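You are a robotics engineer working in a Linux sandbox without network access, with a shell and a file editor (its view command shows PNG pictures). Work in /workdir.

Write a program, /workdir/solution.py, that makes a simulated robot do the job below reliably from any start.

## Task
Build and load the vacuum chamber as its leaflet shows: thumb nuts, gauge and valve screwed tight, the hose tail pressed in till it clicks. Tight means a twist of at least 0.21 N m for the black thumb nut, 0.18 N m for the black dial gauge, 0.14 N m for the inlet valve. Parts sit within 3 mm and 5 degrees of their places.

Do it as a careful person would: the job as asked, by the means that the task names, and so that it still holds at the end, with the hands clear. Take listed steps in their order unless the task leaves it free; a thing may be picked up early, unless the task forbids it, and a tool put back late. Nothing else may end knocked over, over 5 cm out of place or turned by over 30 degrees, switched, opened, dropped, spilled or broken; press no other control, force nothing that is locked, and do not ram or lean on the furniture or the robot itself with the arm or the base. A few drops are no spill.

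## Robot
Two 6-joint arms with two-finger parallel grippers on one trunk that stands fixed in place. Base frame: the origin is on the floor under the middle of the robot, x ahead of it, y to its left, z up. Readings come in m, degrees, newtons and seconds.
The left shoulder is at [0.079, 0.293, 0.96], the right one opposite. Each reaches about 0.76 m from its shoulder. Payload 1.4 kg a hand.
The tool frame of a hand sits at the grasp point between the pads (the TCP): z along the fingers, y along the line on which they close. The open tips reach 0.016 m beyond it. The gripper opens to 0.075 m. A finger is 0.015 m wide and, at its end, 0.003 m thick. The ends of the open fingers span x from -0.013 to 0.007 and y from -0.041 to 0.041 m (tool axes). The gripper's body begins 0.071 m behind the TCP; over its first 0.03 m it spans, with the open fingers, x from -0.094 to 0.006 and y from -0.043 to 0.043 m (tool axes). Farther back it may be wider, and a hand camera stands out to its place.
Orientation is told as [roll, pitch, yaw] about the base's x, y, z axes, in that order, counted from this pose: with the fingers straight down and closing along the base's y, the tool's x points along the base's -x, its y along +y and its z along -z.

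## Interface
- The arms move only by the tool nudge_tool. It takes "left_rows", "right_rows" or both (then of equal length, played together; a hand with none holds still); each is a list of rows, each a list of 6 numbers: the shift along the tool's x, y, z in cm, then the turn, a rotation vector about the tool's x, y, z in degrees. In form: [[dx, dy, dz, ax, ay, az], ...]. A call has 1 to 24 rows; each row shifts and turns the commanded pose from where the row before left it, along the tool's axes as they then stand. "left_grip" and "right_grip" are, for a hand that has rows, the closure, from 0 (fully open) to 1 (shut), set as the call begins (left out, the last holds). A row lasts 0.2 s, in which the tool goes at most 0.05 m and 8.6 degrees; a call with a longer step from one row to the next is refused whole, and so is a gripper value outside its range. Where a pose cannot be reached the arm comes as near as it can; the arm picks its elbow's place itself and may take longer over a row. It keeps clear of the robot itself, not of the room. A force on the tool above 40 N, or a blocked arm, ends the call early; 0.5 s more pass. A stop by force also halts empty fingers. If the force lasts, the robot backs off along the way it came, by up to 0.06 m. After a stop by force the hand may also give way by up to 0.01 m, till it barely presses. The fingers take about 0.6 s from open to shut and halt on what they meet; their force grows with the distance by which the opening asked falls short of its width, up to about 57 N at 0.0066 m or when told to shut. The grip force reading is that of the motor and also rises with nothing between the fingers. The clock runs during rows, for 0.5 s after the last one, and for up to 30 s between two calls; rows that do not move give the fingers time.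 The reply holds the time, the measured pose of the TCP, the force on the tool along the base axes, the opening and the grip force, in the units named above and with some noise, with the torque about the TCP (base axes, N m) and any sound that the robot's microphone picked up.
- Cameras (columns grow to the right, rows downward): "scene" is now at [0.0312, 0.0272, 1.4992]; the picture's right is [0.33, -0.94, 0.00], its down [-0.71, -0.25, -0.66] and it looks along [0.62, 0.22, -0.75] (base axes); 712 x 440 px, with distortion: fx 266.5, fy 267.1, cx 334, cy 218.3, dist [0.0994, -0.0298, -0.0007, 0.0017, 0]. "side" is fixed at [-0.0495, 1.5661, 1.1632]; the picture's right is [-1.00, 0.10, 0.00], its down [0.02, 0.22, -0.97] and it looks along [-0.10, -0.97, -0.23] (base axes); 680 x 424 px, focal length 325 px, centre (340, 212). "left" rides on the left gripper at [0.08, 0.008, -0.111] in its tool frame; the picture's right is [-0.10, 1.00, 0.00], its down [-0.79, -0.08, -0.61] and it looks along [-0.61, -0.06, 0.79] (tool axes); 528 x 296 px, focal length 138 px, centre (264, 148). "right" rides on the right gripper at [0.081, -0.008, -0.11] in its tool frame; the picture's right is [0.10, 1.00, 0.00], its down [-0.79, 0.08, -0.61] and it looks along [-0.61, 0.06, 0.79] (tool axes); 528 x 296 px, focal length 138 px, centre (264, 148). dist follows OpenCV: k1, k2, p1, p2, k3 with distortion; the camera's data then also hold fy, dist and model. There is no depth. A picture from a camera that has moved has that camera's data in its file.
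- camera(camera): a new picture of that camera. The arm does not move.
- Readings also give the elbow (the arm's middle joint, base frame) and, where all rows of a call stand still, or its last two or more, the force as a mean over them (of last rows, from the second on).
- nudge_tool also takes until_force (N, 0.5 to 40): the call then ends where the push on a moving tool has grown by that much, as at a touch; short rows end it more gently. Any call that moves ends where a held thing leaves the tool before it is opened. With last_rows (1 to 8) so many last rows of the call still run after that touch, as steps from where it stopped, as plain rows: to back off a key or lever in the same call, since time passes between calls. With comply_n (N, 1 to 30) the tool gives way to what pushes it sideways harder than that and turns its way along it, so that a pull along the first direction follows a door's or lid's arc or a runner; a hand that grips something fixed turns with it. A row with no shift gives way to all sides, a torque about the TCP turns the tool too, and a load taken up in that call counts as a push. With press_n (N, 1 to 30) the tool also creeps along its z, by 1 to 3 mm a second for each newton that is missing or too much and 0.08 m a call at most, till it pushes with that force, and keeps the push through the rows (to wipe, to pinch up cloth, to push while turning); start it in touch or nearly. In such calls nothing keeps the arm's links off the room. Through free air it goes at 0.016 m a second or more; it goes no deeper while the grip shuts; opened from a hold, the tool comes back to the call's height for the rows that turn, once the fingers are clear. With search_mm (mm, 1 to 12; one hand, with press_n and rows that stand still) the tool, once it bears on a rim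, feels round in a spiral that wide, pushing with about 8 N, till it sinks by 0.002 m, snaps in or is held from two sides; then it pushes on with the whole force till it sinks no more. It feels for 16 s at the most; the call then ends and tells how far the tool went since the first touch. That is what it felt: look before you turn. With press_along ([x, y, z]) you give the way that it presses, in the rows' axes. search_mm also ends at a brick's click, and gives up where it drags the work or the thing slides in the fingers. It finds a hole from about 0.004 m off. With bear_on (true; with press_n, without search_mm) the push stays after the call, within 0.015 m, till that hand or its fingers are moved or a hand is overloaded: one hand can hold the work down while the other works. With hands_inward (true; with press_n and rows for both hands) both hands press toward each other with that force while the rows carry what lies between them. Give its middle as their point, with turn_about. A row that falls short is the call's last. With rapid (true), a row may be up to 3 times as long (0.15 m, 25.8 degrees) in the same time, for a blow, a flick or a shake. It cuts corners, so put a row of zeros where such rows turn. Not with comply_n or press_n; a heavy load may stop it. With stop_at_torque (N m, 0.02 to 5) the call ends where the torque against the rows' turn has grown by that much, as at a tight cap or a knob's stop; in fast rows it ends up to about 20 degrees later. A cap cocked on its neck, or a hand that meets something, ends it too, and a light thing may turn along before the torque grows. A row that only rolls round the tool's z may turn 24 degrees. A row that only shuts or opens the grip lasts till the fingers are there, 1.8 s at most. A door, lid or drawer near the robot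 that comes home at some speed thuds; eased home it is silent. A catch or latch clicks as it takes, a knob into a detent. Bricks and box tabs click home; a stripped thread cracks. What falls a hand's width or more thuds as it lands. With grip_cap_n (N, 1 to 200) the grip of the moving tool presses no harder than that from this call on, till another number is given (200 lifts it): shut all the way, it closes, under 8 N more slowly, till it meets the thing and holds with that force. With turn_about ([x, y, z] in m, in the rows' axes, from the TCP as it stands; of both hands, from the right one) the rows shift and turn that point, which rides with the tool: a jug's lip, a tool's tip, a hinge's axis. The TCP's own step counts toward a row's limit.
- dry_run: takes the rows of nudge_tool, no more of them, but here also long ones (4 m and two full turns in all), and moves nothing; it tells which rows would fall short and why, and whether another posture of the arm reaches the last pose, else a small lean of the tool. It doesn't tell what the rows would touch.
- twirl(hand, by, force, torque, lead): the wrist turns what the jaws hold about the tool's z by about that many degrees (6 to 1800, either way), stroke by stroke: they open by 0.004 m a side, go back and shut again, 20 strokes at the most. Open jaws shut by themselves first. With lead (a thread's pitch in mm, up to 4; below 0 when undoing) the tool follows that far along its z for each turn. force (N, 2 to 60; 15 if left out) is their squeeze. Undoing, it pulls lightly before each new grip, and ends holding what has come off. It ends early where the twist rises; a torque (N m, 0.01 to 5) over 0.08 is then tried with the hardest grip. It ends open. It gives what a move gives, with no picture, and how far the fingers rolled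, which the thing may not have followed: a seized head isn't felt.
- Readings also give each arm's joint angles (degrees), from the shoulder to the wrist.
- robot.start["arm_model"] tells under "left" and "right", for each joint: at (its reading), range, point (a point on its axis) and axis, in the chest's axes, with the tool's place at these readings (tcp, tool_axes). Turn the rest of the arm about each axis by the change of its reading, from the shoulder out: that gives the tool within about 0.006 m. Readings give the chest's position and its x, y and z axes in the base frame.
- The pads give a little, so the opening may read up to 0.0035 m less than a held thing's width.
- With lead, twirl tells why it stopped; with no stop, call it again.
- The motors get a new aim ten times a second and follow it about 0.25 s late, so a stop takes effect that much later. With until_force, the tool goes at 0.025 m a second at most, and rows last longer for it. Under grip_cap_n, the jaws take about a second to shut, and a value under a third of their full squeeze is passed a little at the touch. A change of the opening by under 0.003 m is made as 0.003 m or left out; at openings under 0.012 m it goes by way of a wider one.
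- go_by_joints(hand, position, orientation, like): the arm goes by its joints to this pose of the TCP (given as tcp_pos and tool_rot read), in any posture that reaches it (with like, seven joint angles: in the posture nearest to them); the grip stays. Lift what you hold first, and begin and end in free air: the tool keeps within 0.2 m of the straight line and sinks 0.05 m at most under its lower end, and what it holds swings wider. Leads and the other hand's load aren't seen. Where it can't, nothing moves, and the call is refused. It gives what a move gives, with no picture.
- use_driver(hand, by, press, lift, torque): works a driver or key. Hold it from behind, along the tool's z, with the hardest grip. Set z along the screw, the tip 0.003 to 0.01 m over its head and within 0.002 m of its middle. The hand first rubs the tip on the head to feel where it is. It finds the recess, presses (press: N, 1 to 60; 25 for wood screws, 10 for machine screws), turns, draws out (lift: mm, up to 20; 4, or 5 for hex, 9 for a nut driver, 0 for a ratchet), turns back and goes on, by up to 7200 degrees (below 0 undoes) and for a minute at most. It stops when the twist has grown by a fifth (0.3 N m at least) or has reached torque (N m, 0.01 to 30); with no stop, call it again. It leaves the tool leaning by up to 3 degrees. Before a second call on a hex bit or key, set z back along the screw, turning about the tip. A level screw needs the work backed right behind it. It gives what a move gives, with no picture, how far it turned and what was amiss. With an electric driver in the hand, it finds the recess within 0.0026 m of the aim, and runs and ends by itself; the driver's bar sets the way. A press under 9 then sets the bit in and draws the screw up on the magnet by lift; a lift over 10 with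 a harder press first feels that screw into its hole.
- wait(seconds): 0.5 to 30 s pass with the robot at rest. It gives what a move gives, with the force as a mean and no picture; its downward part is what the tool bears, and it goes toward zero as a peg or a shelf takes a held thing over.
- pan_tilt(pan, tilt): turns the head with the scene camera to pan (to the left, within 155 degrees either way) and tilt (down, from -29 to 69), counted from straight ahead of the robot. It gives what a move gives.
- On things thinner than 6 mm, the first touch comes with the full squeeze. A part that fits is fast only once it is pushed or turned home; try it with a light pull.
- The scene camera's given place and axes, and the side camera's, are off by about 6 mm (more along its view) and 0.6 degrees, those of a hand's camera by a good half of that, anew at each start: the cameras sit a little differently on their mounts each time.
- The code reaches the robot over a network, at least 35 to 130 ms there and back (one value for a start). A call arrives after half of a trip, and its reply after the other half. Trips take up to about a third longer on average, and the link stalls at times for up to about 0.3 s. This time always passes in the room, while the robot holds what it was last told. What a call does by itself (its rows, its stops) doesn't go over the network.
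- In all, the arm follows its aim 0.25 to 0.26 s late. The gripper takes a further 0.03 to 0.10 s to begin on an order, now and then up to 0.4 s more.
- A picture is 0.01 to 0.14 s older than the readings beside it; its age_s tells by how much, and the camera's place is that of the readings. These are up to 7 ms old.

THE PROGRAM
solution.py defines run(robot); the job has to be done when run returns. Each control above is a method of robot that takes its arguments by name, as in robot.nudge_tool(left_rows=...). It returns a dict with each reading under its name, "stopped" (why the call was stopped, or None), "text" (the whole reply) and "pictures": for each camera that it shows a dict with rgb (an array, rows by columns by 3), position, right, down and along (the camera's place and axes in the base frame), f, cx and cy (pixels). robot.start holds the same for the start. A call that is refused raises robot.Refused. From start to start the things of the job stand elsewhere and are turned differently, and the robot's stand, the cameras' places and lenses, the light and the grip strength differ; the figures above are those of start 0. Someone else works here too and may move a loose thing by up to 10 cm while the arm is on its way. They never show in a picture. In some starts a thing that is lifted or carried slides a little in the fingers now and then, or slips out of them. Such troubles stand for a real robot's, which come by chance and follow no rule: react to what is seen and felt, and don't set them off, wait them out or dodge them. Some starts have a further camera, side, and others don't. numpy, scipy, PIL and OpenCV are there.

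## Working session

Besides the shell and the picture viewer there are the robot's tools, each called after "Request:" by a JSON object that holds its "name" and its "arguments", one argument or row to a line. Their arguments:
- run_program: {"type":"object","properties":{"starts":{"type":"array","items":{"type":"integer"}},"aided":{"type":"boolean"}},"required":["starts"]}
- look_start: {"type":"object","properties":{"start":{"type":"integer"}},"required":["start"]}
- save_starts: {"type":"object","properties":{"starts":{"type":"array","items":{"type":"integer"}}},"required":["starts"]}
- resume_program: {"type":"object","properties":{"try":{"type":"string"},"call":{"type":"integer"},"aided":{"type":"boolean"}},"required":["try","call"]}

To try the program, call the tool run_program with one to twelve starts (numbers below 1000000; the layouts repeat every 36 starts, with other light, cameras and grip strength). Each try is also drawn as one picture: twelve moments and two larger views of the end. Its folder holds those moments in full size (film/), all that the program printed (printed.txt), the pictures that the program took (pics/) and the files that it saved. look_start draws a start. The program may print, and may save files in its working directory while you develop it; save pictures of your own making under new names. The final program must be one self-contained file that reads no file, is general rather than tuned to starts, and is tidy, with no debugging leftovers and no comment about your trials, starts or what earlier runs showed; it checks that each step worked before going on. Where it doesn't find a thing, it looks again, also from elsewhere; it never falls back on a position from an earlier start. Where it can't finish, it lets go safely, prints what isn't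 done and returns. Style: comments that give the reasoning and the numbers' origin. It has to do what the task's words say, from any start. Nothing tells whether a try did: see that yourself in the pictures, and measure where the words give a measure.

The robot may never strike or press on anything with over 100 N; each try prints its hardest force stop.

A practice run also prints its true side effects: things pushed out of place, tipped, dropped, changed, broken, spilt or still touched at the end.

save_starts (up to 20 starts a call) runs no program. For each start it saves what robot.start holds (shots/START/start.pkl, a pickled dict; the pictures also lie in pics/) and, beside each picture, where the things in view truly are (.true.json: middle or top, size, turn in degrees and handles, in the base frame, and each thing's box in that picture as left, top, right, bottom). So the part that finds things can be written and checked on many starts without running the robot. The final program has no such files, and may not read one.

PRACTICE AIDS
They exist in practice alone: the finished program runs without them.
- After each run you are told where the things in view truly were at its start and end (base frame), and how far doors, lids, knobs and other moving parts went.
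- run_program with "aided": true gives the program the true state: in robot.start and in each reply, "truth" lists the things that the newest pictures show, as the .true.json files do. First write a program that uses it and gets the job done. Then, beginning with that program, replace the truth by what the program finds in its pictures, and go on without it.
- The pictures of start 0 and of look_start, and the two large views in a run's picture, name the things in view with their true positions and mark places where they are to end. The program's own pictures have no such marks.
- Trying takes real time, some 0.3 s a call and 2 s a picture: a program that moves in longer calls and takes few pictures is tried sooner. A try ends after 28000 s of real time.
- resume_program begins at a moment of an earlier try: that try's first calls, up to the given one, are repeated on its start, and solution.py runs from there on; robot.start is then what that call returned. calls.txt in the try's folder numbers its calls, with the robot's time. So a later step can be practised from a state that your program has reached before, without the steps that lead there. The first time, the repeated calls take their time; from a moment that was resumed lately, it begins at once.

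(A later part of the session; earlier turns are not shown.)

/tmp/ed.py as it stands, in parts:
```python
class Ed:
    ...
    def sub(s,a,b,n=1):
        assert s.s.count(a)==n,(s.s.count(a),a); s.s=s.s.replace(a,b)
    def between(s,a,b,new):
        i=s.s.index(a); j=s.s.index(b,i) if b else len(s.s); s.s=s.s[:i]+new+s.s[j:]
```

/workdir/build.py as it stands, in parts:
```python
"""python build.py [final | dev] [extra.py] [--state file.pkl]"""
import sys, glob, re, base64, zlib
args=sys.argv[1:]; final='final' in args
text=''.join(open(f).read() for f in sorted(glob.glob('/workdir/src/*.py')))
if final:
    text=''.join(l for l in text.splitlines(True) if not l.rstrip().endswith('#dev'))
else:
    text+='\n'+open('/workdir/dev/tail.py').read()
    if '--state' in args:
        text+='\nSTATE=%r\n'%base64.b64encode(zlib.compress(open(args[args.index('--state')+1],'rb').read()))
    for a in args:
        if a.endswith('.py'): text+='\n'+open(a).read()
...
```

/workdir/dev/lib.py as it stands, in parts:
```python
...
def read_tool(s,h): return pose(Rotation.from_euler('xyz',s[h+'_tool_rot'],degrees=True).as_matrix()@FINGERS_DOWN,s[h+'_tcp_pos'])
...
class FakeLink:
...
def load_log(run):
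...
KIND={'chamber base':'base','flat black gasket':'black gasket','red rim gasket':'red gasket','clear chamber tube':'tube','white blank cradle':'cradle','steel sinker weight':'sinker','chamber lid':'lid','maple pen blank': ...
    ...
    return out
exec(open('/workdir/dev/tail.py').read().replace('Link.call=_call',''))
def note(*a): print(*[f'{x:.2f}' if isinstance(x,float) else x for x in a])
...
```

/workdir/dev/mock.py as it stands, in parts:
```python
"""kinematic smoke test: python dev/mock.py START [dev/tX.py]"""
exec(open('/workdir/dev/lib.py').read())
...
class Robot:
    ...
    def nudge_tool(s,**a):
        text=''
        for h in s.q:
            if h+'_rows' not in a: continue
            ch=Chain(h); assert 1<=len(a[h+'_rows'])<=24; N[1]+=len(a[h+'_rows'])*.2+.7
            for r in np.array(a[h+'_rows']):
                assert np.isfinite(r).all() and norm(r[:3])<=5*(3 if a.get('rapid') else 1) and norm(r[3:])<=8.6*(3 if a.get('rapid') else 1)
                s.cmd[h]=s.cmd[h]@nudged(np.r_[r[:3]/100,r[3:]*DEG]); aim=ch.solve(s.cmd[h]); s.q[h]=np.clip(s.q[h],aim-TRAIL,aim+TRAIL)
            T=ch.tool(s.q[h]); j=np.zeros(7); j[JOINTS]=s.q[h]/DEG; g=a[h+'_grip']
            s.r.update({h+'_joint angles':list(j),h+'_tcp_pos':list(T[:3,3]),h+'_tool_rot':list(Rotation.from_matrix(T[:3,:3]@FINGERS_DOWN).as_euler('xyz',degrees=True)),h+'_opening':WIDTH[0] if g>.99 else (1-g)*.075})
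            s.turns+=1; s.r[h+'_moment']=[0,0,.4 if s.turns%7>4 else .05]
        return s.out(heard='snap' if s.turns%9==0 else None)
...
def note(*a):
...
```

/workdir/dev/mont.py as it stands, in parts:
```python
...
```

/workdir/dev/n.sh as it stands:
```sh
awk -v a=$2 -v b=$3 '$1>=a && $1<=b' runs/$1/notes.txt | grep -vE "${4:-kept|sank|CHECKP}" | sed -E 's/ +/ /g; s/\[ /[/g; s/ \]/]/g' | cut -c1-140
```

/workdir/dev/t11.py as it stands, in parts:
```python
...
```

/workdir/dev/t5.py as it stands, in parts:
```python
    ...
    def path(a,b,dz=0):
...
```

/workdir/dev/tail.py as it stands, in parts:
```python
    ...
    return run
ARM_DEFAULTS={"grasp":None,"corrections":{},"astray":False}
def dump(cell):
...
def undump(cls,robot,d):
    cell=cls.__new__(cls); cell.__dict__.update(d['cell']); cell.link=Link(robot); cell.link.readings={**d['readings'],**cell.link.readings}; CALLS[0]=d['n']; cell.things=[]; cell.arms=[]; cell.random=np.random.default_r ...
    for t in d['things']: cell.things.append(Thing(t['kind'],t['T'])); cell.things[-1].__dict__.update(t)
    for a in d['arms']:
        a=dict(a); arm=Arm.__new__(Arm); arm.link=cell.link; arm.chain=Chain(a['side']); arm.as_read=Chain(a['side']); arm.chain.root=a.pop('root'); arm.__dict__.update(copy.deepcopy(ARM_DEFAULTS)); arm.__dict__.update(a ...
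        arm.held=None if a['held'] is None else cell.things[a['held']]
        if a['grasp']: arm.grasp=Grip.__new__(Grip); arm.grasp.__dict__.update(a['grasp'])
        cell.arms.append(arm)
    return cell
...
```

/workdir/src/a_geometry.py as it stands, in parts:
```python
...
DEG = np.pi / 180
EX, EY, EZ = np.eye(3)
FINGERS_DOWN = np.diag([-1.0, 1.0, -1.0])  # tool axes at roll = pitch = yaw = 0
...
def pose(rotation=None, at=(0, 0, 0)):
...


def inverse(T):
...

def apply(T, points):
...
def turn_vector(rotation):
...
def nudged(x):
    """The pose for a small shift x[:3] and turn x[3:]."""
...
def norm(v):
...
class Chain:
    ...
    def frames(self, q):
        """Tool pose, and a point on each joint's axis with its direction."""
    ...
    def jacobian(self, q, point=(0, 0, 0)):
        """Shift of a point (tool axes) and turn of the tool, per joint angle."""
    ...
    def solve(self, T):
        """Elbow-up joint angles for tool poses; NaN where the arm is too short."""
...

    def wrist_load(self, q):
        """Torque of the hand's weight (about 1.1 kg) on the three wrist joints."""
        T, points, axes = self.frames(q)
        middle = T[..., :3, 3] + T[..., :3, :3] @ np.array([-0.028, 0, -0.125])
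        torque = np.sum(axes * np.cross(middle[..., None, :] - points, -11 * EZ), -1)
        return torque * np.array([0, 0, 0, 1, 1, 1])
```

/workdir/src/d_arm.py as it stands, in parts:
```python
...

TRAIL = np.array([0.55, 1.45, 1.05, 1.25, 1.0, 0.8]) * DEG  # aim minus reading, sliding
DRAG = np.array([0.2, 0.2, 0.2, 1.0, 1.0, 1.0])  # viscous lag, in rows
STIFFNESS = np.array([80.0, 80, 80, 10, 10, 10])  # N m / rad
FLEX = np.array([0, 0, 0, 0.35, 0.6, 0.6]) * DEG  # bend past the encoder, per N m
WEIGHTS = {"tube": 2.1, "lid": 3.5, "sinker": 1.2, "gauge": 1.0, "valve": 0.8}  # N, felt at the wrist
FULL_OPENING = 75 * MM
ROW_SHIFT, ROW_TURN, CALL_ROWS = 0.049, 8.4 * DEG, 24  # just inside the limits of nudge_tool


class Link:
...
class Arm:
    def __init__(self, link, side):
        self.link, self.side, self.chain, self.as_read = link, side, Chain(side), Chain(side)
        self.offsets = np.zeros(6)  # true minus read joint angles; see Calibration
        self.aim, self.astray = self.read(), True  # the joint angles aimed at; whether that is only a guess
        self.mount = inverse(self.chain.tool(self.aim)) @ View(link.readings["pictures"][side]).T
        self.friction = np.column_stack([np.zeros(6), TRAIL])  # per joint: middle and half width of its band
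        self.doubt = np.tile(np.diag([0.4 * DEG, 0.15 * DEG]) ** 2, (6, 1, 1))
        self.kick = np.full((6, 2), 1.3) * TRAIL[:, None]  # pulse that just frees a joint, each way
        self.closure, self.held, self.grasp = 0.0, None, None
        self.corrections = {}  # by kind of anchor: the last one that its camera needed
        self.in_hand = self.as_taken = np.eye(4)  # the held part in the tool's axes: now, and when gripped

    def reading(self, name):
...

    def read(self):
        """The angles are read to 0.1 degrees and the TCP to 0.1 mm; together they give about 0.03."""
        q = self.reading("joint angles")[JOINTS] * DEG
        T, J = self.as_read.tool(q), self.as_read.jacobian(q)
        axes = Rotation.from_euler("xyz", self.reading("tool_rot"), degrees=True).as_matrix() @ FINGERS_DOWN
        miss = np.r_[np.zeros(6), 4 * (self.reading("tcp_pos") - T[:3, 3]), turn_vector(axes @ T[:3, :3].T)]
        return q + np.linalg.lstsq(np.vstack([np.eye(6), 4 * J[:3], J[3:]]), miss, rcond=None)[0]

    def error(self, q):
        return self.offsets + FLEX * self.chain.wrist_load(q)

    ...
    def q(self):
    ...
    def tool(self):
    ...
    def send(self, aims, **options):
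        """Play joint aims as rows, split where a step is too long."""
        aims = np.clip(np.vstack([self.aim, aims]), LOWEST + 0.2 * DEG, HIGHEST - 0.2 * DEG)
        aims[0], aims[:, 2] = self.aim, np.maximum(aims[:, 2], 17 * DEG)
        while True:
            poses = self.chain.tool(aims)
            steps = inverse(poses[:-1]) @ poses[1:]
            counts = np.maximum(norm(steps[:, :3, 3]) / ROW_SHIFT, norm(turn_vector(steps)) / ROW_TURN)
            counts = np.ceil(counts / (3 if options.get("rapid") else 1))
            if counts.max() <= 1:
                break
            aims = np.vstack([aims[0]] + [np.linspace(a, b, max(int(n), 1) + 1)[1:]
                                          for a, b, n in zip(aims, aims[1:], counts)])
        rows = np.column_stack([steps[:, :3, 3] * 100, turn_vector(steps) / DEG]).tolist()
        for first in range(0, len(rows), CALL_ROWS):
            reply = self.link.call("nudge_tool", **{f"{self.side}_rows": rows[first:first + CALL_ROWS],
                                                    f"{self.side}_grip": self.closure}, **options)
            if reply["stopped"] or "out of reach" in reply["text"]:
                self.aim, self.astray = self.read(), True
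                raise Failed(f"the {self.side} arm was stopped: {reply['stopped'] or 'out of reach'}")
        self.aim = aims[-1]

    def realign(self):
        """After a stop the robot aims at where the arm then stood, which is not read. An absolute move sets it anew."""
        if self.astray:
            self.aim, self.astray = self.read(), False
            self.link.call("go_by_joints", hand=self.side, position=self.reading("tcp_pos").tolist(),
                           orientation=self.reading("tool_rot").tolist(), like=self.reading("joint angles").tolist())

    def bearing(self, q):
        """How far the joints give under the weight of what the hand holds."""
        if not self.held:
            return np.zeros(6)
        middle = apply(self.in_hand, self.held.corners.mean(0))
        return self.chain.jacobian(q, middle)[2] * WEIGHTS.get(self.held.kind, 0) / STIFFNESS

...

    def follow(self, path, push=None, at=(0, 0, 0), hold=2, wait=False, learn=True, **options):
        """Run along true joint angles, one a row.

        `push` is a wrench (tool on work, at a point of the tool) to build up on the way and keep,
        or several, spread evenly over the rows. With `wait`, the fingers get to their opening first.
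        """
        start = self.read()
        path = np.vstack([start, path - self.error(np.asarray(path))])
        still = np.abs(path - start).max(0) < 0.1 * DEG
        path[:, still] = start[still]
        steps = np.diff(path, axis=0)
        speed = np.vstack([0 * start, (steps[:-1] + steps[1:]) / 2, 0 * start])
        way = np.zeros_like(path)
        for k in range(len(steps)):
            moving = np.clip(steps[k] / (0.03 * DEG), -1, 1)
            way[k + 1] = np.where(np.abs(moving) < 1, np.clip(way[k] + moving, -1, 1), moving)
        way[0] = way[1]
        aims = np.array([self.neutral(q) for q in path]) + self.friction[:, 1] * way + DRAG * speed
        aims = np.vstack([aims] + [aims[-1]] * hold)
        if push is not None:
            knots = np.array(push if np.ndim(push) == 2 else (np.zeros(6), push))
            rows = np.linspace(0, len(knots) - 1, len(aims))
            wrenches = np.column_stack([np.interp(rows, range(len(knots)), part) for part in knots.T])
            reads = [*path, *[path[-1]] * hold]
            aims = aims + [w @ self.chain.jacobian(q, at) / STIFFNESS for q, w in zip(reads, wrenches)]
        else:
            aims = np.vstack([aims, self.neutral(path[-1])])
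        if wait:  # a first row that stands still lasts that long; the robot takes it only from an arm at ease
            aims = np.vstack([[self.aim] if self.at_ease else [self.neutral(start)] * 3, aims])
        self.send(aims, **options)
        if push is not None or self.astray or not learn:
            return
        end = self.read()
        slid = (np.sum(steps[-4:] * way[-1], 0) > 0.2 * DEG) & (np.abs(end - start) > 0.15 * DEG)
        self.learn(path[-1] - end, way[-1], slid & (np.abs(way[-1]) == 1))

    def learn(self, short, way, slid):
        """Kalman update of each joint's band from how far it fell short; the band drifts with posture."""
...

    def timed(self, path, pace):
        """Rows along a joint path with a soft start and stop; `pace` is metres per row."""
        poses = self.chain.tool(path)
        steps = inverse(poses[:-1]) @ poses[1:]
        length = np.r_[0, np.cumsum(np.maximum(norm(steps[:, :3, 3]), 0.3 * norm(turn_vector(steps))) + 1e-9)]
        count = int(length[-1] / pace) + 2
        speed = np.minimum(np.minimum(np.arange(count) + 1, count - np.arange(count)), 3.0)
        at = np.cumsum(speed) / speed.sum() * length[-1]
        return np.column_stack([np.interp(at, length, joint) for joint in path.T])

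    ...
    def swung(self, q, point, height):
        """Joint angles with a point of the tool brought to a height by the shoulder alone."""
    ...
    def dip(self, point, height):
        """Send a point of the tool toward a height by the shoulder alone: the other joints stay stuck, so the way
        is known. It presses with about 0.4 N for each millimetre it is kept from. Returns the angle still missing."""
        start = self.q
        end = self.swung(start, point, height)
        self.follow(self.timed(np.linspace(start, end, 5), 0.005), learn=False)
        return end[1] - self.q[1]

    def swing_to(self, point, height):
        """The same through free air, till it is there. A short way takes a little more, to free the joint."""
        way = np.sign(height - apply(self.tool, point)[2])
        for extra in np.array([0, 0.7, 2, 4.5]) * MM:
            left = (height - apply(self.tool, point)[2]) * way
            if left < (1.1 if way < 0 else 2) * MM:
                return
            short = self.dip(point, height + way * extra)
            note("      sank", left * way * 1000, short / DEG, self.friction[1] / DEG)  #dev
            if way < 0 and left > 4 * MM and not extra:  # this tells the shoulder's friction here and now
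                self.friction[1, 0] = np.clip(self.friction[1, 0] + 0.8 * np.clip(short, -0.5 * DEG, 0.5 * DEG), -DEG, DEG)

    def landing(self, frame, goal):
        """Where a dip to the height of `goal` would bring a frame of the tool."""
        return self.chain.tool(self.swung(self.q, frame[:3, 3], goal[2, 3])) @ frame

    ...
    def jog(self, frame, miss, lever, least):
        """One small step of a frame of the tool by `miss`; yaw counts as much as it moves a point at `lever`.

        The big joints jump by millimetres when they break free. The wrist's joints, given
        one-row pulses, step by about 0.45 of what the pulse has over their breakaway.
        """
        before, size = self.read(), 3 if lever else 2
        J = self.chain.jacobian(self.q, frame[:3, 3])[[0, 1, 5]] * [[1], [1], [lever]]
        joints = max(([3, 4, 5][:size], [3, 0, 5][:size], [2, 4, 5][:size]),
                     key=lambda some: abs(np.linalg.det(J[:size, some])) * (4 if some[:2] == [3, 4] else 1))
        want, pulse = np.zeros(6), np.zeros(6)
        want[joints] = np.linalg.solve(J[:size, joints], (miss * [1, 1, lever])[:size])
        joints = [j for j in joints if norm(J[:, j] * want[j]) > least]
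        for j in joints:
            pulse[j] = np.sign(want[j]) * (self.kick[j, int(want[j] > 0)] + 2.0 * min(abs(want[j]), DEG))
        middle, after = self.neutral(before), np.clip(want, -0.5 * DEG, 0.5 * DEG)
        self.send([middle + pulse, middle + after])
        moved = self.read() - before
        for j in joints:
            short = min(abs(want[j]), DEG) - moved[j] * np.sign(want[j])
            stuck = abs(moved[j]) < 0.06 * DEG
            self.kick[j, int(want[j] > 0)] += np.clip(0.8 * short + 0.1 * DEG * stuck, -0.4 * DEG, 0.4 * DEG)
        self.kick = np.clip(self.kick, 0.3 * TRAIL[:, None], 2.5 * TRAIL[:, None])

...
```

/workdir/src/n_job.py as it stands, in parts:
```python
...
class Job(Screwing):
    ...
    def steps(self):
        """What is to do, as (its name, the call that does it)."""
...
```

```bash
cd /workdir && cat > /tmp/e1.py <<'EOF'
exec(open('dev/ed.py').read())
with Ed('src/a_geometry.py') as e:
    e.between('    def wrist_load(self, q):', None, '''    def loads(self, q):
        """Torque of the arm's weight on its joints: 11 N of the hand, 8 N at the knuckle and 12 N at the elbow."""
        T, points, axes = self.frames(q)
        hand = T[..., None, :3, 3] + T[..., None, :3, :3] @ np.array([-0.028, 0, -0.125])
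        return sum(np.sum(axes * np.cross(at - points, -weight * EZ), -1) * (np.arange(6) < bearers)
                   for at, weight, bearers in ((hand, 11, 6), (points[..., 3:4, :], 8, 3), (points[..., 2:3, :], 12, 2)))
''')
with Ed('src/d_arm.py') as e:
    e.sub('''TRAIL = np.array([0.55, 1.45, 1.05, 1.25, 1.0, 0.8]) * DEG  # aim minus reading, sliding
''','''# These figures are fitted to aims and readings of moves through free air.
TRAIL = np.array([0.59, 0.66, 0.48, 1.04, 1.02, 0.77]) * DEG  # aim minus reading, sliding without load
TRAIL_GROWTH = np.array([0, 0.124, 0.109, 0.24, 0, 0]) * DEG  # per N m of load
SAG = np.array([0, 0.031, 0.042, 0.1, 0, 0]) * DEG  # per N m of the arm's own weight
''')
    e.sub('WEIGHTS = {"tube": 2.1, "lid": 3.5, "sinker": 1.2, "gauge": 1.0, "valve": 0.8}  # N, felt at the wrist',
          'WEIGHTS = {"tube": 2.07, "lid": 2.9, "sinker": 1.35, "gauge": 0.85, "valve": 1.1, "red gasket": 0.35}  # N')
    e.sub('''# just inside the limits of nudge_tool
''','''# just inside the limits of nudge_tool
ROW_UNITS = np.repeat([0.01, DEG], 3)
''')
    e.sub('''        self.friction = np.column_stack([np.zeros(6), TRAIL])  # per joint: middle and half width of its band
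        self.doubt = np.tile(np.diag([0.4 * DEG, 0.15 * DEG]) ** 2, (6, 1, 1))
        self.kick = np.full((6, 2), 1.3) * TRAIL[:, None]  # pulse that just frees a joint, each way
''','''        self.left_over = np.eye(4)  # from the pose that the rows add up to, to that of the aim
        self.trail, self.slides = TRAIL.copy(), np.zeros(6)  # as this arm has it; from how many slides that is known
        self.kick = np.full((6, 2), 0.3 * DEG)  # how far past its band a pulse just frees a joint, each way
''')
    e.sub('''    def read(self):
        """The angles''','''    def read_tool(self):
        axes = Rotation.from_euler("xyz", self.reading("tool_rot"), degrees=True).as_matrix() @ FINGERS_DOWN
        return pose(axes, self.reading("tcp_pos"))

    def read(self):
        """The angles''')
    e.sub('''        T, J = self.as_read.tool(q), self.as_read.jacobian(q)
        axes = Rotation.from_euler("xyz", self.reading("tool_rot"), degrees=True).as_matrix() @ FINGERS_DOWN
        miss = np.r_[np.zeros(6), 4 * (self.reading("tcp_pos") - T[:3, 3]), turn_vector(axes @ T[:3, :3].T)]
''','''        T, J, told = self.as_read.tool(q), self.as_read.jacobian(q), self.read_tool()
        miss = np.r_[np.zeros(6), 4 * (told - T)[:3, 3], turn_vector(told @ inverse(T))]
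''')
    e.sub('FLEX * self.chain.wrist_load(q)','FLEX * self.chain.loads(q)')
    e.sub('''        rows = np.column_stack([steps[:, :3, 3] * 100, turn_vector(steps) / DEG]).tolist()
''','''        rows = [self.row(step) for step in steps]
''')
    e.sub('''    def realign(self):''','''    def row(self, step):
        """The robot takes a row to two decimals; what that leaves over goes into the next one that moves."""
        if np.allclose(step, np.eye(4)):
            return [0.0] * 6
        step = self.left_over @ step
        row = np.round(np.r_[step[:3, 3], turn_vector(step)] / ROW_UNITS, 2)
        self.left_over = inverse(nudged(row * ROW_UNITS)) @ step
        return row.tolist()

    def realign(self):''')
    e.sub('''            self.aim, self.astray = self.read(), False
''','''            self.aim, self.astray = self.read(), False
            self.left_over = inverse(self.read_tool()) @ self.as_read.tool(self.aim)
''')
    e.between('    def bearing(self, q):','    def follow(self','''    def band(self, read):
        """Middle and half width of the band of aims in which each joint stands still at these readings."""
        own, load = self.chain.loads(read), np.zeros(6)
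        if self.held:
            middle = apply(self.in_hand, self.held.corners.mean(0))
            load = -self.chain.jacobian(read, middle)[2] * WEIGHTS.get(self.held.kind, 0)
        return read - SAG * own - load / STIFFNESS, self.trail + TRAIL_GROWTH * np.abs(own + load)

    def neutral(self, read):
        return self.band(read)[0]

''')
    e.sub('''        aims = np.array([self.neutral(q) for q in path]) + self.friction[:, 1] * way + DRAG * speed
''','''        middles, widths = np.swapaxes([self.band(q) for q in path], 0, 1)
        aims = middles + widths * way + DRAG * speed
''')
    e.sub('''            aims = np.vstack([aims, self.neutral(path[-1])])''','''            aims = np.vstack([aims, middles[-1]])''')
    e.between('        self.learn(path[-1] - end','    def timed(self','''        slid &= np.abs(way[-1]) == 1
        # The mean of how far each joint fell short; more than half a degree is a touch, not friction.
        self.slides += slid
        self.trail += slid * way[-1] * np.clip(path[-1] - end, -0.5 * DEG, 0.5 * DEG) / (self.slides + 1.3)

''')
    e.between('''            short = self.dip(point, height + way * extra)''','    def landing(self','''            short = self.dip(point, height + way * extra)
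            note("      sank", left * way * 1000, short / DEG, self.trail[1] / DEG)  #dev

''')
    e.sub('''        want, pulse = np.zeros(6), np.zeros(6)
''','''        want, pulse, (middle, width) = np.zeros(6), np.zeros(6), self.band(before)
''')
    e.sub('''(self.kick[j, int(want[j] > 0)] + 2.0 * min(abs(want[j]), DEG))
        middle, after = self.neutral(before), np.clip(want, -0.5 * DEG, 0.5 * DEG)
        self.send([middle + pulse, middle + after])''','''(width[j] + self.kick[j, int(want[j] > 0)] + 2.0 * min(abs(want[j]), DEG))
        self.send([middle + pulse, middle + np.clip(want, -0.5 * DEG, 0.5 * DEG)])''')
    e.sub('''np.clip(self.kick, 0.3 * TRAIL[:, None], 2.5 * TRAIL[:, None])''','''np.clip(self.kick, -0.7 * width[:, None], 1.5 * width[:, None])''')
with Ed('dev/tail.py') as e:
    e.sub('ARM_DEFAULTS={"grasp":None,"corrections":{},"astray":False}','ARM_DEFAULTS={"grasp":None,"corrections":{},"astray":False,"left_over":np.eye(4),"trail":TRAIL.copy(),"slides":np.zeros(6)}')
    e.sub("arm.__dict__.update(a)\n","arm.__dict__.update(a)\n        if 'friction' in a: arm.kick=np.full((6,2),.3*DEG); arm.astray=True\n")
with Ed('dev/mock.py') as e:
    e.sub("for r in np.array(a[h+'_rows']):","for r in np.array(a[h+'_rows']).round(2):")
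    e.sub("s.q[h]=np.clip(s.q[h],aim-TRAIL,aim+TRAIL)","ld=ch.loads(s.q[h]); w=TRAIL+TRAIL_GROWTH*abs(ld); aim=aim+SAG*ld; s.q[h]=np.clip(s.q[h],aim-w,aim+w)")
EOF
cat dev/ed.py; python /tmp/e1.py && grep -n "\.dip(" src/*.py | cut -c1-150; sed -n 108,135p src/d_arm.py
```

```text
class Ed:
    def __init__(s,f): s.f='/workdir/'+f; s.s=open(s.f).read()
    def __enter__(s): return s
    def __exit__(s,t,*a):
        if t is None: open(s.f,'w').write(s.s)
    def sub(s,a,b,n=1):
        assert s.s.count(a)==n,(s.s.count(a),a); s.s=s.s.replace(a,b)
    def between(s,a,b,new):
        i=s.s.index(a); j=s.s.index(b,i) if b else len(s.s); s.s=s.s[:i]+new+s.s[j:]
src/d_arm.py:269:            short = self.dip(point, height + way * extra)
src/k_handling.py:83:            arm.dip(tcp[:3, 3], goal[2, 3] - 5 * MM)
src/k_handling.py:244:                arm.dip(point, mouth[2, 3] - beyond)
src/k_handling.py:276:        arm.dip(point, mouth[2, 3] - 4 * MM)
src/k_handling.py:278:            arm.dip(point, mouth[2, 3] - 5 * MM)
src/l_arranging.py:38:        arm.dip(arm.in_hand[:3, 3], T[2, 3] - 4 * MM)
        aims = np.clip(np.vstack([self.aim, aims]), LOWEST + 0.2 * DEG, HIGHEST - 0.2 * DEG)
        aims[0], aims[:, 2] = self.aim, np.maximum(aims[:, 2], 17 * DEG)
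        while True:
            poses = self.chain.tool(aims)
            steps = inverse(poses[:-1]) @ poses[1:]
            counts = np.maximum(norm(steps[:, :3, 3]) / ROW_SHIFT, norm(turn_vector(steps)) / ROW_TURN)
            counts = np.ceil(counts / (3 if options.get("rapid") else 1))
            if counts.max() <= 1:
                break
            aims = np.vstack([aims[0]] + [np.linspace(a, b, max(int(n), 1) + 1)[1:]
                                          for a, b, n in zip(aims, aims[1:], counts)])
        rows = [self.row(step) for step in steps]
        for first in range(0, len(rows), CALL_ROWS):
            reply = self.link.call("nudge_tool", **{f"{self.side}_rows": rows[first:first + CALL_ROWS],
                                                    f"{self.side}_grip": self.closure}, **options)
            if reply["stopped"] or "out of reach" in reply["text"]:
                self.aim, self.astray = self.read(), True
                raise Failed(f"the {self.side} arm was stopped: {reply['stopped'] or 'out of reach'}")
        self.aim = aims[-1]

    def row(self, step):
        """The robot takes a row to two decimals; what that leaves over goes into the next one that moves."""
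        if np.allclose(step, np.eye(4)):
            return [0.0] * 6
        step = self.left_over @ step
        row = np.round(np.r_[step[:3, 3], turn_vector(step)] / ROW_UNITS, 2)
        self.left_over = inverse(nudged(row * ROW_UNITS)) @ step
        return row.tolist()
```

```bash
cd /workdir && cat > /tmp/e2.py <<'EOF'
exec(open('dev/ed.py').read())
with Ed('src/d_arm.py') as e:
    e.sub(''' it is kept from. Returns the angle still missing."""''',''' it is kept from."""''')
    e.sub('''        start = self.q
        end = self.swung(start, point, height)
        self.follow(self.timed(np.linspace(start, end, 5), 0.005), learn=False)
        return end[1] - self.q[1]
''','''        self.follow(self.timed(np.linspace(self.q, self.swung(self.q, point, height), 5), 0.005), learn=False)
''')
    e.sub('''            short = self.dip(point, height + way * extra)
            note("      sank", left * way * 1000, short / DEG, self.trail[1] / DEG)  #dev''','''            self.dip(point, height + way * extra)
            note("      sank", left * way * 1000, (apply(self.tool, point)[2] - height) * 1000, self.trail[1] / DEG)  #dev''')
EOF
python /tmp/e2.py && python build.py dev/t11.py && cat > /tmp/c1.py <<'EOF'
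exec(open('/workdir/dev/lib.py').read())
S=pickle.load(open('/tmp/fr.pkl','rb')); R=[[] for _ in range(6)]
for s in S:
    A=s['A']
    if len(A)<7 or s['held'] or np.isnan(A).any(): continue
    ch=Chain(s['side']); own=ch.loads(s['q']); mid=s['q']-SAG*own; w=TRAIL+TRAIL_GROWTH*abs(own)
    if abs(A[-2]-A[-3]).max()>1e-3 or abs(A[-1]-A[-2]).max()<.3*DEG: continue
    for j in range(6):
        way=np.sign(A[-2,j]-A[-1,j])
        if abs(A[-2,j]-A[-1,j])>.4*DEG and way*(s['q'][j]-s['q0'][j])>1*DEG: R[j].append(((A[-2,j]-mid[j]-way*w[j])/DEG,way,own[j]))
for j in range(6):
    r=np.array(R[j]); k=abs(r[:,0])<1
    print(j,len(r),'mean+',r[k&(r[:,1]>0),0].mean().round(2),'mean-',r[k&(r[:,1]<0),0].mean().round(2),'sd',r[k,0].std().round(2),'tau',r[:,2].mean().round(2))
EOF
python /tmp/c1.py
```

```text
3111 lines
0 1064 mean+ -0.03 mean- -0.0 sd 0.15 tau 0.0
1 1815 mean+ -0.0 mean- 0.02 sd 0.23 tau 7.95
2 1767 mean+ 0.01 mean- -0.0 sd 0.31 tau 4.76
3 1863 mean+ 0.03 mean- -0.02 sd 0.28 tau 0.36
4 1060 mean+ -0.04 mean- 0.01 sd 0.2 tau 0.01
5 1220 mean+ -0.03 mean- 0.01 sd 0.19 tau 0.0
```

```bash
cd /workdir && for r in 2 4 9 11 12 14 16; do echo "== $r"; grep -E "FAILED|SITS|GAVE" runs/038_start$r/notes.txt | awk '/FAILED|GAVE/ || ($(NF-1)<0.6)' | cut -c1-150; done
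```

```text
== 2
 489   SITS tube [-0.38  0.16  2.21] [-0.44 -0.82  0.  ] 0.43 0.83
== 4
 268 FAILED the left arm was stopped: stopped in row 6 (left hand): the held thing left the tool; the commanded pose is now the measured one
 279 FAILED no clear way for the left arm
 286 FAILED no clear way for the left arm
 294 FAILED no clear way for the left arm
 302 FAILED no clear way for the left arm
 310 FAILED neither hand can take the sinker
 329 FAILED no free place for the sinker
== 9
 129 FAILED the base is not where it was
 393   SITS tube [-1.17 -0.07  0.6 ] [-0.01 -0.22 -0.  ] 0.35 0.79
== 11
  78 FAILED the fingers do not get round the base
 152   SITS black gasket [-0.62 -0.28  0.69] [-0.13 -0.28  0.  ] 0.59 0.35
 406   SITS tube [-0.59 -0.32  1.37] [-0.37 -0.03  0.  ] 0.48 0.85
== 12
 459 FAILED the fingers do not get round the sinker
 512 FAILED the tube is not where it was
 595   SITS tube [0.87 0.57 0.98] [ 0.61 -1.36 -0.  ] 0.28 0.81
 827   SITS ring [ 0.48 -0.61  0.37] [-0.55 -0.44  0.  ] 0.56 0.41
 870   SITS ring [ 0.3  -0.35  0.47] [-0.19 -0.28  0.  ] 0.48 0.46
== 14
 150   SITS black gasket [ 1.81 -0.27  3.84] [ 1.73  0.35 -0.01] 0.37 0.56
 164 FAILED the black gasket has not stayed in its place
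 188 FAILED no clear way for the left arm
 274 FAILED the tray is not where it was
 475   SITS tube [ 1.33 -0.01  0.72] [-0.5  -0.17  0.  ] 0.27 0.78
 799 FAILED the lid does not go into its seat
 973 FAILED the lid does not go into its seat
1176   SITS ring [ 1.62 -0.48  1.87] [ 0.01 -0.67  0.  ] 0.39 0.41
1182 FAILED the ring has not stayed in its place
== 16
 185 FAILED the cradle does not come to rest over its seat
 212 FAILED the cradle does not come to rest over its seat
 227 FAILED the cradle is not where it was
 332   SITS blank [0.4  0.39 0.3 ] [ 0.52 -1.74  2.08] 0.40 0.78
 346 FAILED the blank has not stayed in its place
 382 FAILED neither hand can take the blank
 396 FAILED neither hand can take the blank
 415 FAILED neither hand can take the blank
```

```bash
cd /workdir && bash dev/n.sh 038_start9 108 142 | cut -c1-170 | tail -32; python dev/tr.py 038_start9 108 142 base | tail -8; echo; bash dev/n.sh 038_start11 62 80 | cut -c1-170; echo; bash dev/n.sh 038_start12 445 460 | cut -c1-170
```

```text
 111 at grasp [0.16 2.25 2.31] [0.22 -0.27 0.25]
 112 opening 9.60 31.9
 114 held [-0.74 -0.28 -1.08] [0.3 -0.14 -0.07] 0.88 0.16 0.83 9.60
 118 watch 2.86 False [-79.47 -212.81 121.96]
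 121 anchor left [-0.24 0.45 1.81] [-0.04 -0.59 -0.31] 0.51 0.54
 121 held [-0.42 0.07 0.2] [-0.02 0.04 -0.06] 0.80 0.72 0.83 9.60
 125 anchor left [-0.52 -0.96 0.27] [0.07 -0.29 -0.83] 0.36 0.56
 125 anchor right [1.62 7.76 -1.12] [-0.36 0.04 0.29] 0.53 0.68
 125 held [2.98 0.3 -1.54] [0.35 -0.7 0.36] 0.55 0.50 0.69 9.60
 125 miss [-1.97 1.2] 0.01 askew 1.57 above 12.89
 129 anchor left [-0.17 -0.94 0.83] [-0.04 -0.41 -1.03] 0.32 0.55
 129 FAILED the base is not where it was
 134 watch 1.50 False [-80.78 -117.86 275.03]
 137 watch 0.76 False [-159.98 55.5 248.15]
 139 inspected base [376.06 64.62 740.] 0.88 [376.3 66.3 741.6] yaw -91.3 tilt 0.4
129 bas(377,67 z0 y-91 t0) | FAILED the base is not where it was

 64 DRAG left 27.73 0.00 [-123.39 -54.44 0.34] [-43.49 11.48 30.56]
 66 sight base [-0.14 -0.56 1.14] 0.06 0.95 0.61
 68 sight base [-0.48 -0.7 1.08] -0.22 0.92 0.55
 78 at grasp [4.4 -4.3 11.55] [-0.62 -1.19 -0.01]
 78 FAILED the fingers do not get round the base

 446 anchor right [-2.15 4.75 4.64] [0.68 0.63 0.03] 0.89 0.60
 446 anchor left [-0.82 0.46 -0.43] [0.12 0.45 -0.15] 0.66 0.42
 446 SITS blank [1.93 -0.59 -0.59] [-0.06 0.16 -0.67] 0.90 0.57
 446 PLAN sinker left 0.90 18.00 30.00
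 449 sight sinker [0.59 1.79 -0.5] 0.04 0.93 0.93
 451 sight sinker [-1.15 -0.23 -0.99] 0.39 0.71 0.81
 459 at grasp [16.29 6.73 9.89] [3.47 -2.87 -0.17]
 459 FAILED the fingers do not get round the sinker
```

```bash
cd /workdir && cat > dev/jl.py <<'EOF'
"""joints per call with the true (rounded) aims: python dev/jl.py RUN a b side"""
exec(open('/workdir/dev/lib.py').read())
run,a,b,side=sys.argv[1],int(sys.argv[2]),int(sys.argv[3]),sys.argv[4]; L=load_log(run)
link=FakeLink({**L[0]['reply']}); arm=Arm.__new__(Arm); arm.link,arm.side,arm.as_read=link,side,Chain(side); ch=arm.as_read; T=None; last=arm.read()
for l in L[1:]:
    link.readings.update(l['state'])
    if l['n']>b: break
    if l['name']=='go_by_joints' and l['args']['hand']==side: T=read_tool({'h_tool_rot':l['args']['orientation'],'h_tcp_pos':l['args']['position']},'h'); last=arm.read()
    if l['name']!='nudge_tool' or side+'_rows' not in l['args'] or T is None: continue
    A=[]
    for r in np.array(l['args'][side+'_rows']).round(2): T=T@nudged(np.r_[r[:3]/100,r[3:]*DEG]); A.append(T)
    A=ch.solve(np.array(A)); q=arm.read(); own=ch.loads(q)
    if l['n']>=a: print(l['n'],len(A),'first' if len(A)==2 else 'last-1',(A[-2 if len(A)>1 else 0]-last+SAG*own)/DEG,'moved',(q-last)/DEG,'tcp',(ch.tool(q)-ch.tool(last))[:3,3]*1000)
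    last=q
print('q',q/DEG,'band',(TRAIL+TRAIL_GROWTH*abs(own))/DEG)
EOF
python dev/jl.py 038_start11 67 78 left; python dev/jl.py 038_start12 450 459 left
```

```text
67 9 last-1 [ 0.11  1.7   9.15 -9.84  1.32  0.19] moved [ 0.12  0.66  6.17 -7.64  0.19  0.1 ] tcp [  3.17  -2.13 -32.98]
69 2 first [ 0.12 -0.16  0.84  1.33  3.08  0.19] moved [-0.01 -0.08  0.1  -0.01  0.1  -0.  ] tcp [0.03 0.41 0.17]
70 2 first [ 0.11 -0.21  0.93  1.6   3.03  0.19] moved [ 0.01 -0.08  0.13 -0.07 -0.    0.  ] tcp [-0.11 -0.02  0.09]
71 2 first [ 0.11 -0.2   0.9   1.95  3.17  0.2 ] moved [ 0.01 -0.03  0.07 -0.03 -0.    0.01] tcp [-0.14 -0.04 -0.02]
72 2 first [ 0.11 -0.23  0.97  2.27  3.24  0.19] moved [ 0.06 -0.07  0.12 -0.08  0.01 -0.02] tcp [-0.27 -0.42  0.1 ]
73 2 first [ 0.11 -0.27  1.03  2.53  3.58  0.2 ] moved [-0.04 -0.13  0.28 -0.22  0.01  0.03] tcp [ 0.24  0.27 -0.11]
74 2 first [ 0.12 -0.27  1.02  3.01  3.34  0.2 ] moved [-0.02  0.2  -0.38  0.24 -0.02 -0.01] tcp [ 0.15  0.05 -0.08]
75 8 last-1 [ 0.13  2.57  1.03 -0.85  0.14  0.24] moved [ 0.05 -0.08  0.27 -0.16 -0.04 -0.02] tcp [-0.58 -0.37 -0.45]
76 8 last-1 [ 0.14  3.05  0.92 -0.78  0.14  0.26] moved [ 0.03  0.1  -0.17  0.05 -0.06  0.01] tcp [ 0.06 -0.49 -0.08]
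77 8 last-1 [ 0.16  3.22  0.86 -0.76  0.14  0.26] moved [-0.01 -0.2   0.37 -0.15  0.   -0.  ] tcp [-0.35  0.25  0.1 ]
78 9 last-1 [ 0.18  3.45  0.98 -0.83  0.14  0.28] moved [ 0.02  0.31 -0.57  0.34 -0.01  0.01] tcp [ 0.1  -0.28 -0.24]
q [25.42 71.92 36.52 71.01 91.48 95.4 ] band [0.59 2.22 1.   1.05 1.02 0.77]
450 7 last-1 [-0.82  4.1   2.31 -6.26 -1.21 -1.32] moved [-0.17  1.05  0.89 -5.39 -0.09 -0.46] tcp [13.21  1.2  -8.05]
452 2 first [-0.1   0.5   0.4   3.67 -2.02 -0.24] moved [-0.02 -0.06 -0.07  0.12  0.    0.04] tcp [0.19 0.16 0.65]
453 2 first [-0.1   0.49  0.4   4.08 -2.42 -0.24] moved [-0.   -0.    0.01  0.    0.    0.  ] tcp [-0.05  0.   -0.01]
454 2 first [-0.11  0.48  0.42  4.46 -2.78 -0.25] moved [-0.01 -0.02  0.06  0.67 -0.5  -0.01] tcp [-3.1  -1.46 -0.59]
455 2 first [-0.12  0.49  0.4   4.07  1.83 -0.26] moved [ 0.01  0.02 -0.02  0.68  0.07  0.02] tcp [-2.82  0.15 -0.43]
456 9 last-1 [-0.13  4.75  0.42 -0.03 -0.02 -0.27] moved [ 0.15  0.37  0.01 -0.22  0.74 -0.03] tcp [-0.37  1.14 -2.37]
457 9 last-1 [-0.12  4.9   0.4  -0.02 -0.01 -0.27] moved [ 0.14  0.52 -0.39 -0.47  0.95  0.12] tcp [ 3.09  1.81 -1.47]
458 9 last-1 [-0.1   4.85  0.39  0.01 -0.   -0.25] moved [ 0.14  0.5  -0.38 -0.47  1.14  0.06] tcp [ 3.01  2.35 -1.3 ]
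459 9 last-1 [-0.09  4.98  0.41  0.01 -0.   -0.24] moved [ 0.17  0.43 -0.28 -0.31  0.97  0.11] tcp [ 1.87  1.6  -1.36]
q [  0.18  39.13 101.53  26.81 110.68  66.58] band [0.59 1.8  0.92 1.09 1.02 0.77]
```

```bash
cd /workdir && python dev/tr.py 038_start12 1 520 tube,sinker "." | awk '{k=$2 $3 $4 $5 $6 $7 $8 $9; if(k!=p) print; p=k}' | cut -c1-140 | head -30; ls runs/038_start12/pics | grep -E "^0?(449|451|46[0-9])"
```

```text
36 tub(100,202 z0 y171 t0) sin(-59,182 z0 y-110 t0) | candidate base [530.67 132.31 732.96] 0.98 0.77 ; candidate tray [455.77 -160.69 736.3
39  | sight base [-0.83 -1.1 -0.6] 0.16 0.73 0.70
41  | sight base [-0.58 -1.13 -0.31] -0.29 0.68 0.56
44  | sank -12.72 0.24 [0.31 1.37]
45  | sank -2.06 0.13 [0.5 1.37] ; at grasp [-0.33 0.58 0.28] [-0.58 0.15 0.11]
46  | opening 4.20 57.9
47  | pull [-10.92 -7.05 -0.09 0. 0. 0.] [-7.21 -0.07 1.75] 0.25 3.90
48 tub(113,210 z0 y171 t0) sin(-46,190 z0 y-110 t0) | pull [-12.72 -7.07 -0.09 0. 0. 0.02] [-5.46 -0.22 0.82] 0.18 3.50
49 tub(126,217 z0 y171 t0) sin(-33,197 z0 y-110 t0) | pull [-14.09 -7.12 -0.09 0. 0. 0.04] [-3.33 -0.52 0.36] 0.06 3.20
50 tub(141,226 z0 y171 t0) sin(-18,206 z0 y-110 t0) | pull [-14.92 -7.25 -0.09 0. 0. 0.04] [0.24 -0.58 0.19] -0.04 3.10
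51 tub(154,234 z0 y171 t0) sin(-5,214 z0 y-110 t0) | pull [-14.86 -7.4 -0.09 0. 0. 0.04] [0.54 -0.13 -1.18] 0.11 3.10
56  | sight base [8.88 9.39 0.43] 2.32 0.73 0.69
62  | BASE [477.4 99.4 740.5] yaw -86.4 tilt 0.1 [478.2 99.9 739.1] yaw -86.4 tilt 0.6 0.62 ; PLAN black gasket left 1.59 30.00 11.30
64  | sight black gasket [-0.31 1.33 0.36] -0.00 0.98 0.77
66  | sight black gasket [-0.41 1. 0.42] -0.00 0.92 0.83
69  | sank -9.39 0.31 [0.17 1.52]
70  | sank -2.29 0.39 [0.42 1.52]
71  | sank -2.10 0.56 [0.42 1.52]
72  | sank -2.03 0.82 [0.42 1.52] ; at grasp [0.35 0.26 1.54] [0.55 -0.04 0.65]
73  | opening 9.60 32.2
76  | held [-1.59 -0.08 -1.06] [0.54 0.17 -0.19] 0.92 0.06 0.79 9.60 ; CHECKPOINT took black gasket wall 243 clock 182.60
80  | watch 2.97 False [-87.28 -178.97 123.44]
83  | anchor left [-0.19 0.14 -0.15] [-0.16 0.32 -0.] 0.92 0.55 ; held [-0.53 0.04 -0.1] [-0.12 0.17 -0.06] 0.94 0.82 0.79 9.50
85  | CHECKPOINT over black gasket wall 290 clock 213.40
87  | anchor left [-0.45 0.2 -0.57] [0.03 0.43 0.14] 0.75 0.59 ; anchor right [-0.98 5.53 2.] [1.11 0.86 -0.1] 0.73 0.65 ; held [-0.78 0.13 
88  | sank -11.74 0.18 [0.02 1.62]
89  | sank -1.18 0.02 [0.17 1.62]
91  | anchor left [-0.34 0.51 -0.55] [0.02 0.4 0.15] 0.75 0.54 ; anchor right [-0.98 5.36 1.86] [0.97 0.9 -0.12] 0.72 0.68 ; held [0.38 0.02
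92  | sank -4.53 0.01 [0.17 1.62]
97  | anchor left [-0.09 0.7 0.12] [-0.08 0.27 0.04] 0.90 0.64 ; anchor right [-0.86 5.42 2.09] [1.04 0.83 -0.19] 0.79 0.73 ; SITS black gas
449_right.json
449_right.png
464_right.json
464_right.png
465_left.json
465_left.png
```

```bash
cd /workdir && sed -n 1,200p dev/lib.py | grep -n "^def \|^class " | cut -c1-170; cat > /tmp/c2.py <<'EOF'
exec(open('/workdir/dev/lib.py').read())
L=load_log('038_start12'); last={}
for l in L:
    for t in l['reply'].get('truth') or []:
        nm=t.get('name') or t.get('thing')
        if any(k in nm for k in('tube','sinker','base')):
            p=np.array(t.get('middle') or t.get('top'))*1000
            if nm not in last or norm(p-last[nm])>2.5: print(l['n'],nm,p); last[nm]=p
    if l['n']>515: break
EOF
python /tmp/c2.py | tail -22
```

```text
7:def read_tool(s,h): return pose(Rotation.from_euler('xyz',s[h+'_tool_rot'],degrees=True).as_matrix()@FINGERS_DOWN,s[h+'_tcp_pos'])
8:def draw(v,items,scale=3,boxsize=None,centre=None,masked=True,rot=False,col=(255,0,255)):
18:def shape_fit(views,poses,make,P,free,reach=1.5,iters=4,spread=(1,1,1,.2,.2,.2),masked=True,others=(),quiet=False):
37:def ortho(V,To,z,ext,res=.25,centre=(0,0),mode='median',hide=None):
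44:def ticks(im,x0,y1,res,step=10):
49:class FakeLink:
52:def replay(run,start=None):
62:def load1():
69:def sideview(v,T,xr,zr,res=.25,y=0,step=None):
75:def facing(v,x,y,z=.74):
78:def top(V,T,z,ext,res=.25,centre=(0,0),mode='median'): return ticks(ortho(V,T,z,ext,res,centre,mode),centre[0]-ext,centre[1]+ext,res)
79:def show(ims,cols,scale=1,out='/tmp/m.png'): mont([np.ascontiguousarray(i) for i in ims],cols,scale,rot=False,out=out)
80:def nearest(V,p,n,margin=12):
83:def measure_part(V,make,P,T,free,n=12,others=(),h=.01,spread=(4,4,3,.5,.5,3),reaches=(4,3,2,1.5,1.5),masked=True):
91:def load_log(run):
100:def with_rgb(pics): return {c:{**p,'rgb':np.array(Image.open(p['file']).convert('RGB'))} for c,p in pics.items() if 'file' in p}
101:def log_views(L,cal=None):
111:def truth(s):
120:def note(*a): print(*[f'{x:.2f}' if isinstance(x,float) else x for x in a])
121:def checkpoint(*a): pass
122:def snapshot(*a): pass
123:class NoRobot: start={}
124:def load_state(run,n,cls=None):
127:def view_at(L,c,n):
131:def cams(L): return [(l['n'],l['args']['camera'][0]) for l in L if l['name']=='camera']
132:def crop(v,p,scale=8,size=(640,480),items=(),rot=True):
134:def load_snaps(run): return {d['n']:d for d in pickle.load(open(f'/workdir/runs/{run}/snaps.pkl','rb'))}
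135:def from_snap(L,d):
141:def true_at(L,n):
145:def scatter(x,y,c=None,ylim=None,size=(500,400),title=''):Traceback (most recent call last):
  File "/tmp/c2.py", line 7, in <module>
    p=np.array(t.get('middle') or t.get('top'))*1000
      ~~~~~~~~~~~~~~~~~~~~~~~~~~~~~~~~~~~~~~~~~^~~~~
TypeError: unsupported operand type(s) for *: 'NoneType' and 'int'
```

```bash
cd /workdir && sed -n 111,144p dev/lib.py | cut -c1-330; cat dev/mv.py | cut -c1-250
```

```text
def truth(s):
    out={}
    for f in glob.glob(f'/workdir/shots/{s}/pics/*.true.json'):
        for t in json.load(open(f))['things']:
            k=KIND.get(t['name'],t['name']); T=flat(*t['centre'][:2],t['foot_top_z'][0],t['yaw']*DEG)
            if k=='lid': T=T@flat(0,-.0125,0)
            if not any(norm(T[:3,3]-U[:3,3])<.005 for U in out.get(k,[])): out.setdefault(k,[]).append(T)
    return out
exec(open('/workdir/dev/tail.py').read().replace('Link.call=_call',''))
def note(*a): print(*[f'{x:.2f}' if isinstance(x,float) else x for x in a])
def checkpoint(*a): pass
def snapshot(*a): pass
class NoRobot: start={}
def load_state(run,n,cls=None):
    d=glob.glob(f'/workdir/runs/{int(run):03d}_*')[0] if str(run).isdigit() else f'/workdir/runs/{run}'
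    return undump(cls or globals().get('Job',Cell),NoRobot(),pickle.load(open(f'{d}/state_{n}.pkl','rb')))
def view_at(L,c,n):
    l=[l for l in L if l['n']==n and l['name']=='camera'][0]; side=l['args']['camera']
    c.link.readings.update(l['state']); pics=with_rgb(l['reply']['pictures']); c.link.call=lambda *a,**k:{'pictures':pics}
    v=c.look({a.side:a for a in c.arms}.get(side)); v.n=n; return v
def cams(L): return [(l['n'],l['args']['camera'][0]) for l in L if l['name']=='camera']
def crop(v,p,scale=8,size=(640,480),items=(),rot=True):
    return draw(v,list(items),scale,size,np.array(p),rot=rot)
def load_snaps(run): return {d['n']:d for d in pickle.load(open(f'/workdir/runs/{run}/snaps.pkl','rb'))}
def from_snap(L,d):
    """cell, worker, seat and the views of one sight_seat"""
    d=copy.deepcopy(d); c=undump(Job,NoRobot(),d); s=dict(d['seat']); kind,T,eyes=s.pop('kind'),s.pop('T'),s.pop('eyes')
    seat=Seat.__new__(Seat); seat.__dict__.update(s); seat.target=Thing(kind,T) if kind in('rod','port') else c.one(kind)
    V=[view_at(L,c,d['n']+1+k) for k in range(len(eyes))]; seat.eyes=[v.arm for v in V]
    return c,V[0].arm,seat,V
def true_at(L,n):
    out={}
    for t in [l for l in L if l['n']==n][0]['reply'].get('truth') or []: out.setdefault(KIND.get(t['name'],t['name']),[]).append(t)
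    return out
"""things that moved by themselves, and what the arm was doing"""
exec(open('/workdir/dev/lib.py').read())
import re
for d in sorted(glob.glob('/workdir/runs/'+sys.argv[1])):
    run=os.path.basename(d)
    try: L=pickle.load(open(d+'/log.pkl','rb'))
    except Exception: continue
    if 'reply' not in L[0] or not L[0]['reply'].get('truth'): continue
    N=[l for l in open(d+'/notes.txt') if re.search('PLAN|ASIDE|DRAG|CHECKPOINT|watch|CRANK',l)]
    last={}; st={}; out=[]
    for l in L:
        st.update(l['reply'])
        for t in l['reply'].get('truth') or []:
            k=t['name']; c=np.array(t['centre'])
            if k in last and t['tilt']<2 and KIND.get(k) not in('blank','washer','ring'):
                n0,c0,h0=last[k]; h=[norm(np.array(st[s+'_tcp_pos'])-c)*1000 for s in('left','right')]
                if norm((c-c0)[:2])>.02 and abs(c[2]-c0[2])<.003 and l['n']-n0<3 and min(h0)>75:
                    out.append(f"{l['n']} {KIND.get(k,k)} {np.round((c-c0)[:2]*1000)} hands {np.round(h0)}->{np.round(h)} | "+' '.join(([x for x in N if int(x.split()[0])<l['n']] or [''])[-1].split()[:4]))
            last[k]=(l['n'],c,[norm(np.array(st[s+'_tcp_pos'])-c)*1000 for s in('left','right')])
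    print(run,L[-1]['n'],*out[:3],sep='  ')
```

```bash
cd /workdir && cat > dev/ch.py <<'EOF'
"""changes of true places: python dev/ch.py RUN a b kinds"""
exec(open('/workdir/dev/lib.py').read())
L=load_log(sys.argv[1]); a,b=int(sys.argv[2]),int(sys.argv[3]); last={}
for l in L:
    for t in l['reply'].get('truth') or []:
        nm=t['name']
        if KIND.get(nm) in sys.argv[4].split(','):
            p=np.array(t['centre'])*1000
            if nm not in last or norm(p-last[nm])>2.5:
                if a<=l['n']<=b: print(l['n'],nm,last.get(nm),'->',p,'tilt',t['tilt'],'yaw',t['yaw'])
                last[nm]=p
EOF
python dev/ch.py 038_start12 60 520 tube,sinker,base
```

```text
150 clear chamber tube [630. 336. 795.] -> [567. 398. 795.] tilt 0 yaw 171.0
450 clear chamber tube [567. 398. 795.] -> [570. 399. 795.] tilt 0 yaw 172.0
457 clear chamber tube [570. 399. 795.] -> [572. 401. 795.] tilt 0 yaw 172.0
458 clear chamber tube [572. 401. 795.] -> [574. 403. 795.] tilt 0 yaw 172.0
481 clear chamber tube [574. 403. 795.] -> [576. 405. 795.] tilt 0 yaw 172.0
483 steel sinker weight [471. 316. 752.] -> [468. 316. 770.] tilt 1 yaw -110.0
484 steel sinker weight [468. 316. 770.] -> [469. 316. 775.] tilt 1 yaw -110.0
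486 steel sinker weight [469. 316. 775.] -> [476. 204. 865.] tilt 13 yaw 167.0
487 steel sinker weight [476. 204. 865.] -> [476. 104. 870.] tilt 2 yaw 93.0
491 steel sinker weight [476. 104. 870.] -> [478. 101. 859.] tilt 2 yaw 93.0
494 steel sinker weight [478. 101. 859.] -> [477. 101. 855.] tilt 2 yaw 93.0
503 steel sinker weight [477. 101. 855.] -> [475. 103. 845.] tilt 0 yaw 93.0
504 steel sinker weight [475. 103. 845.] -> [474. 103. 842.] tilt 0 yaw 93.0
```

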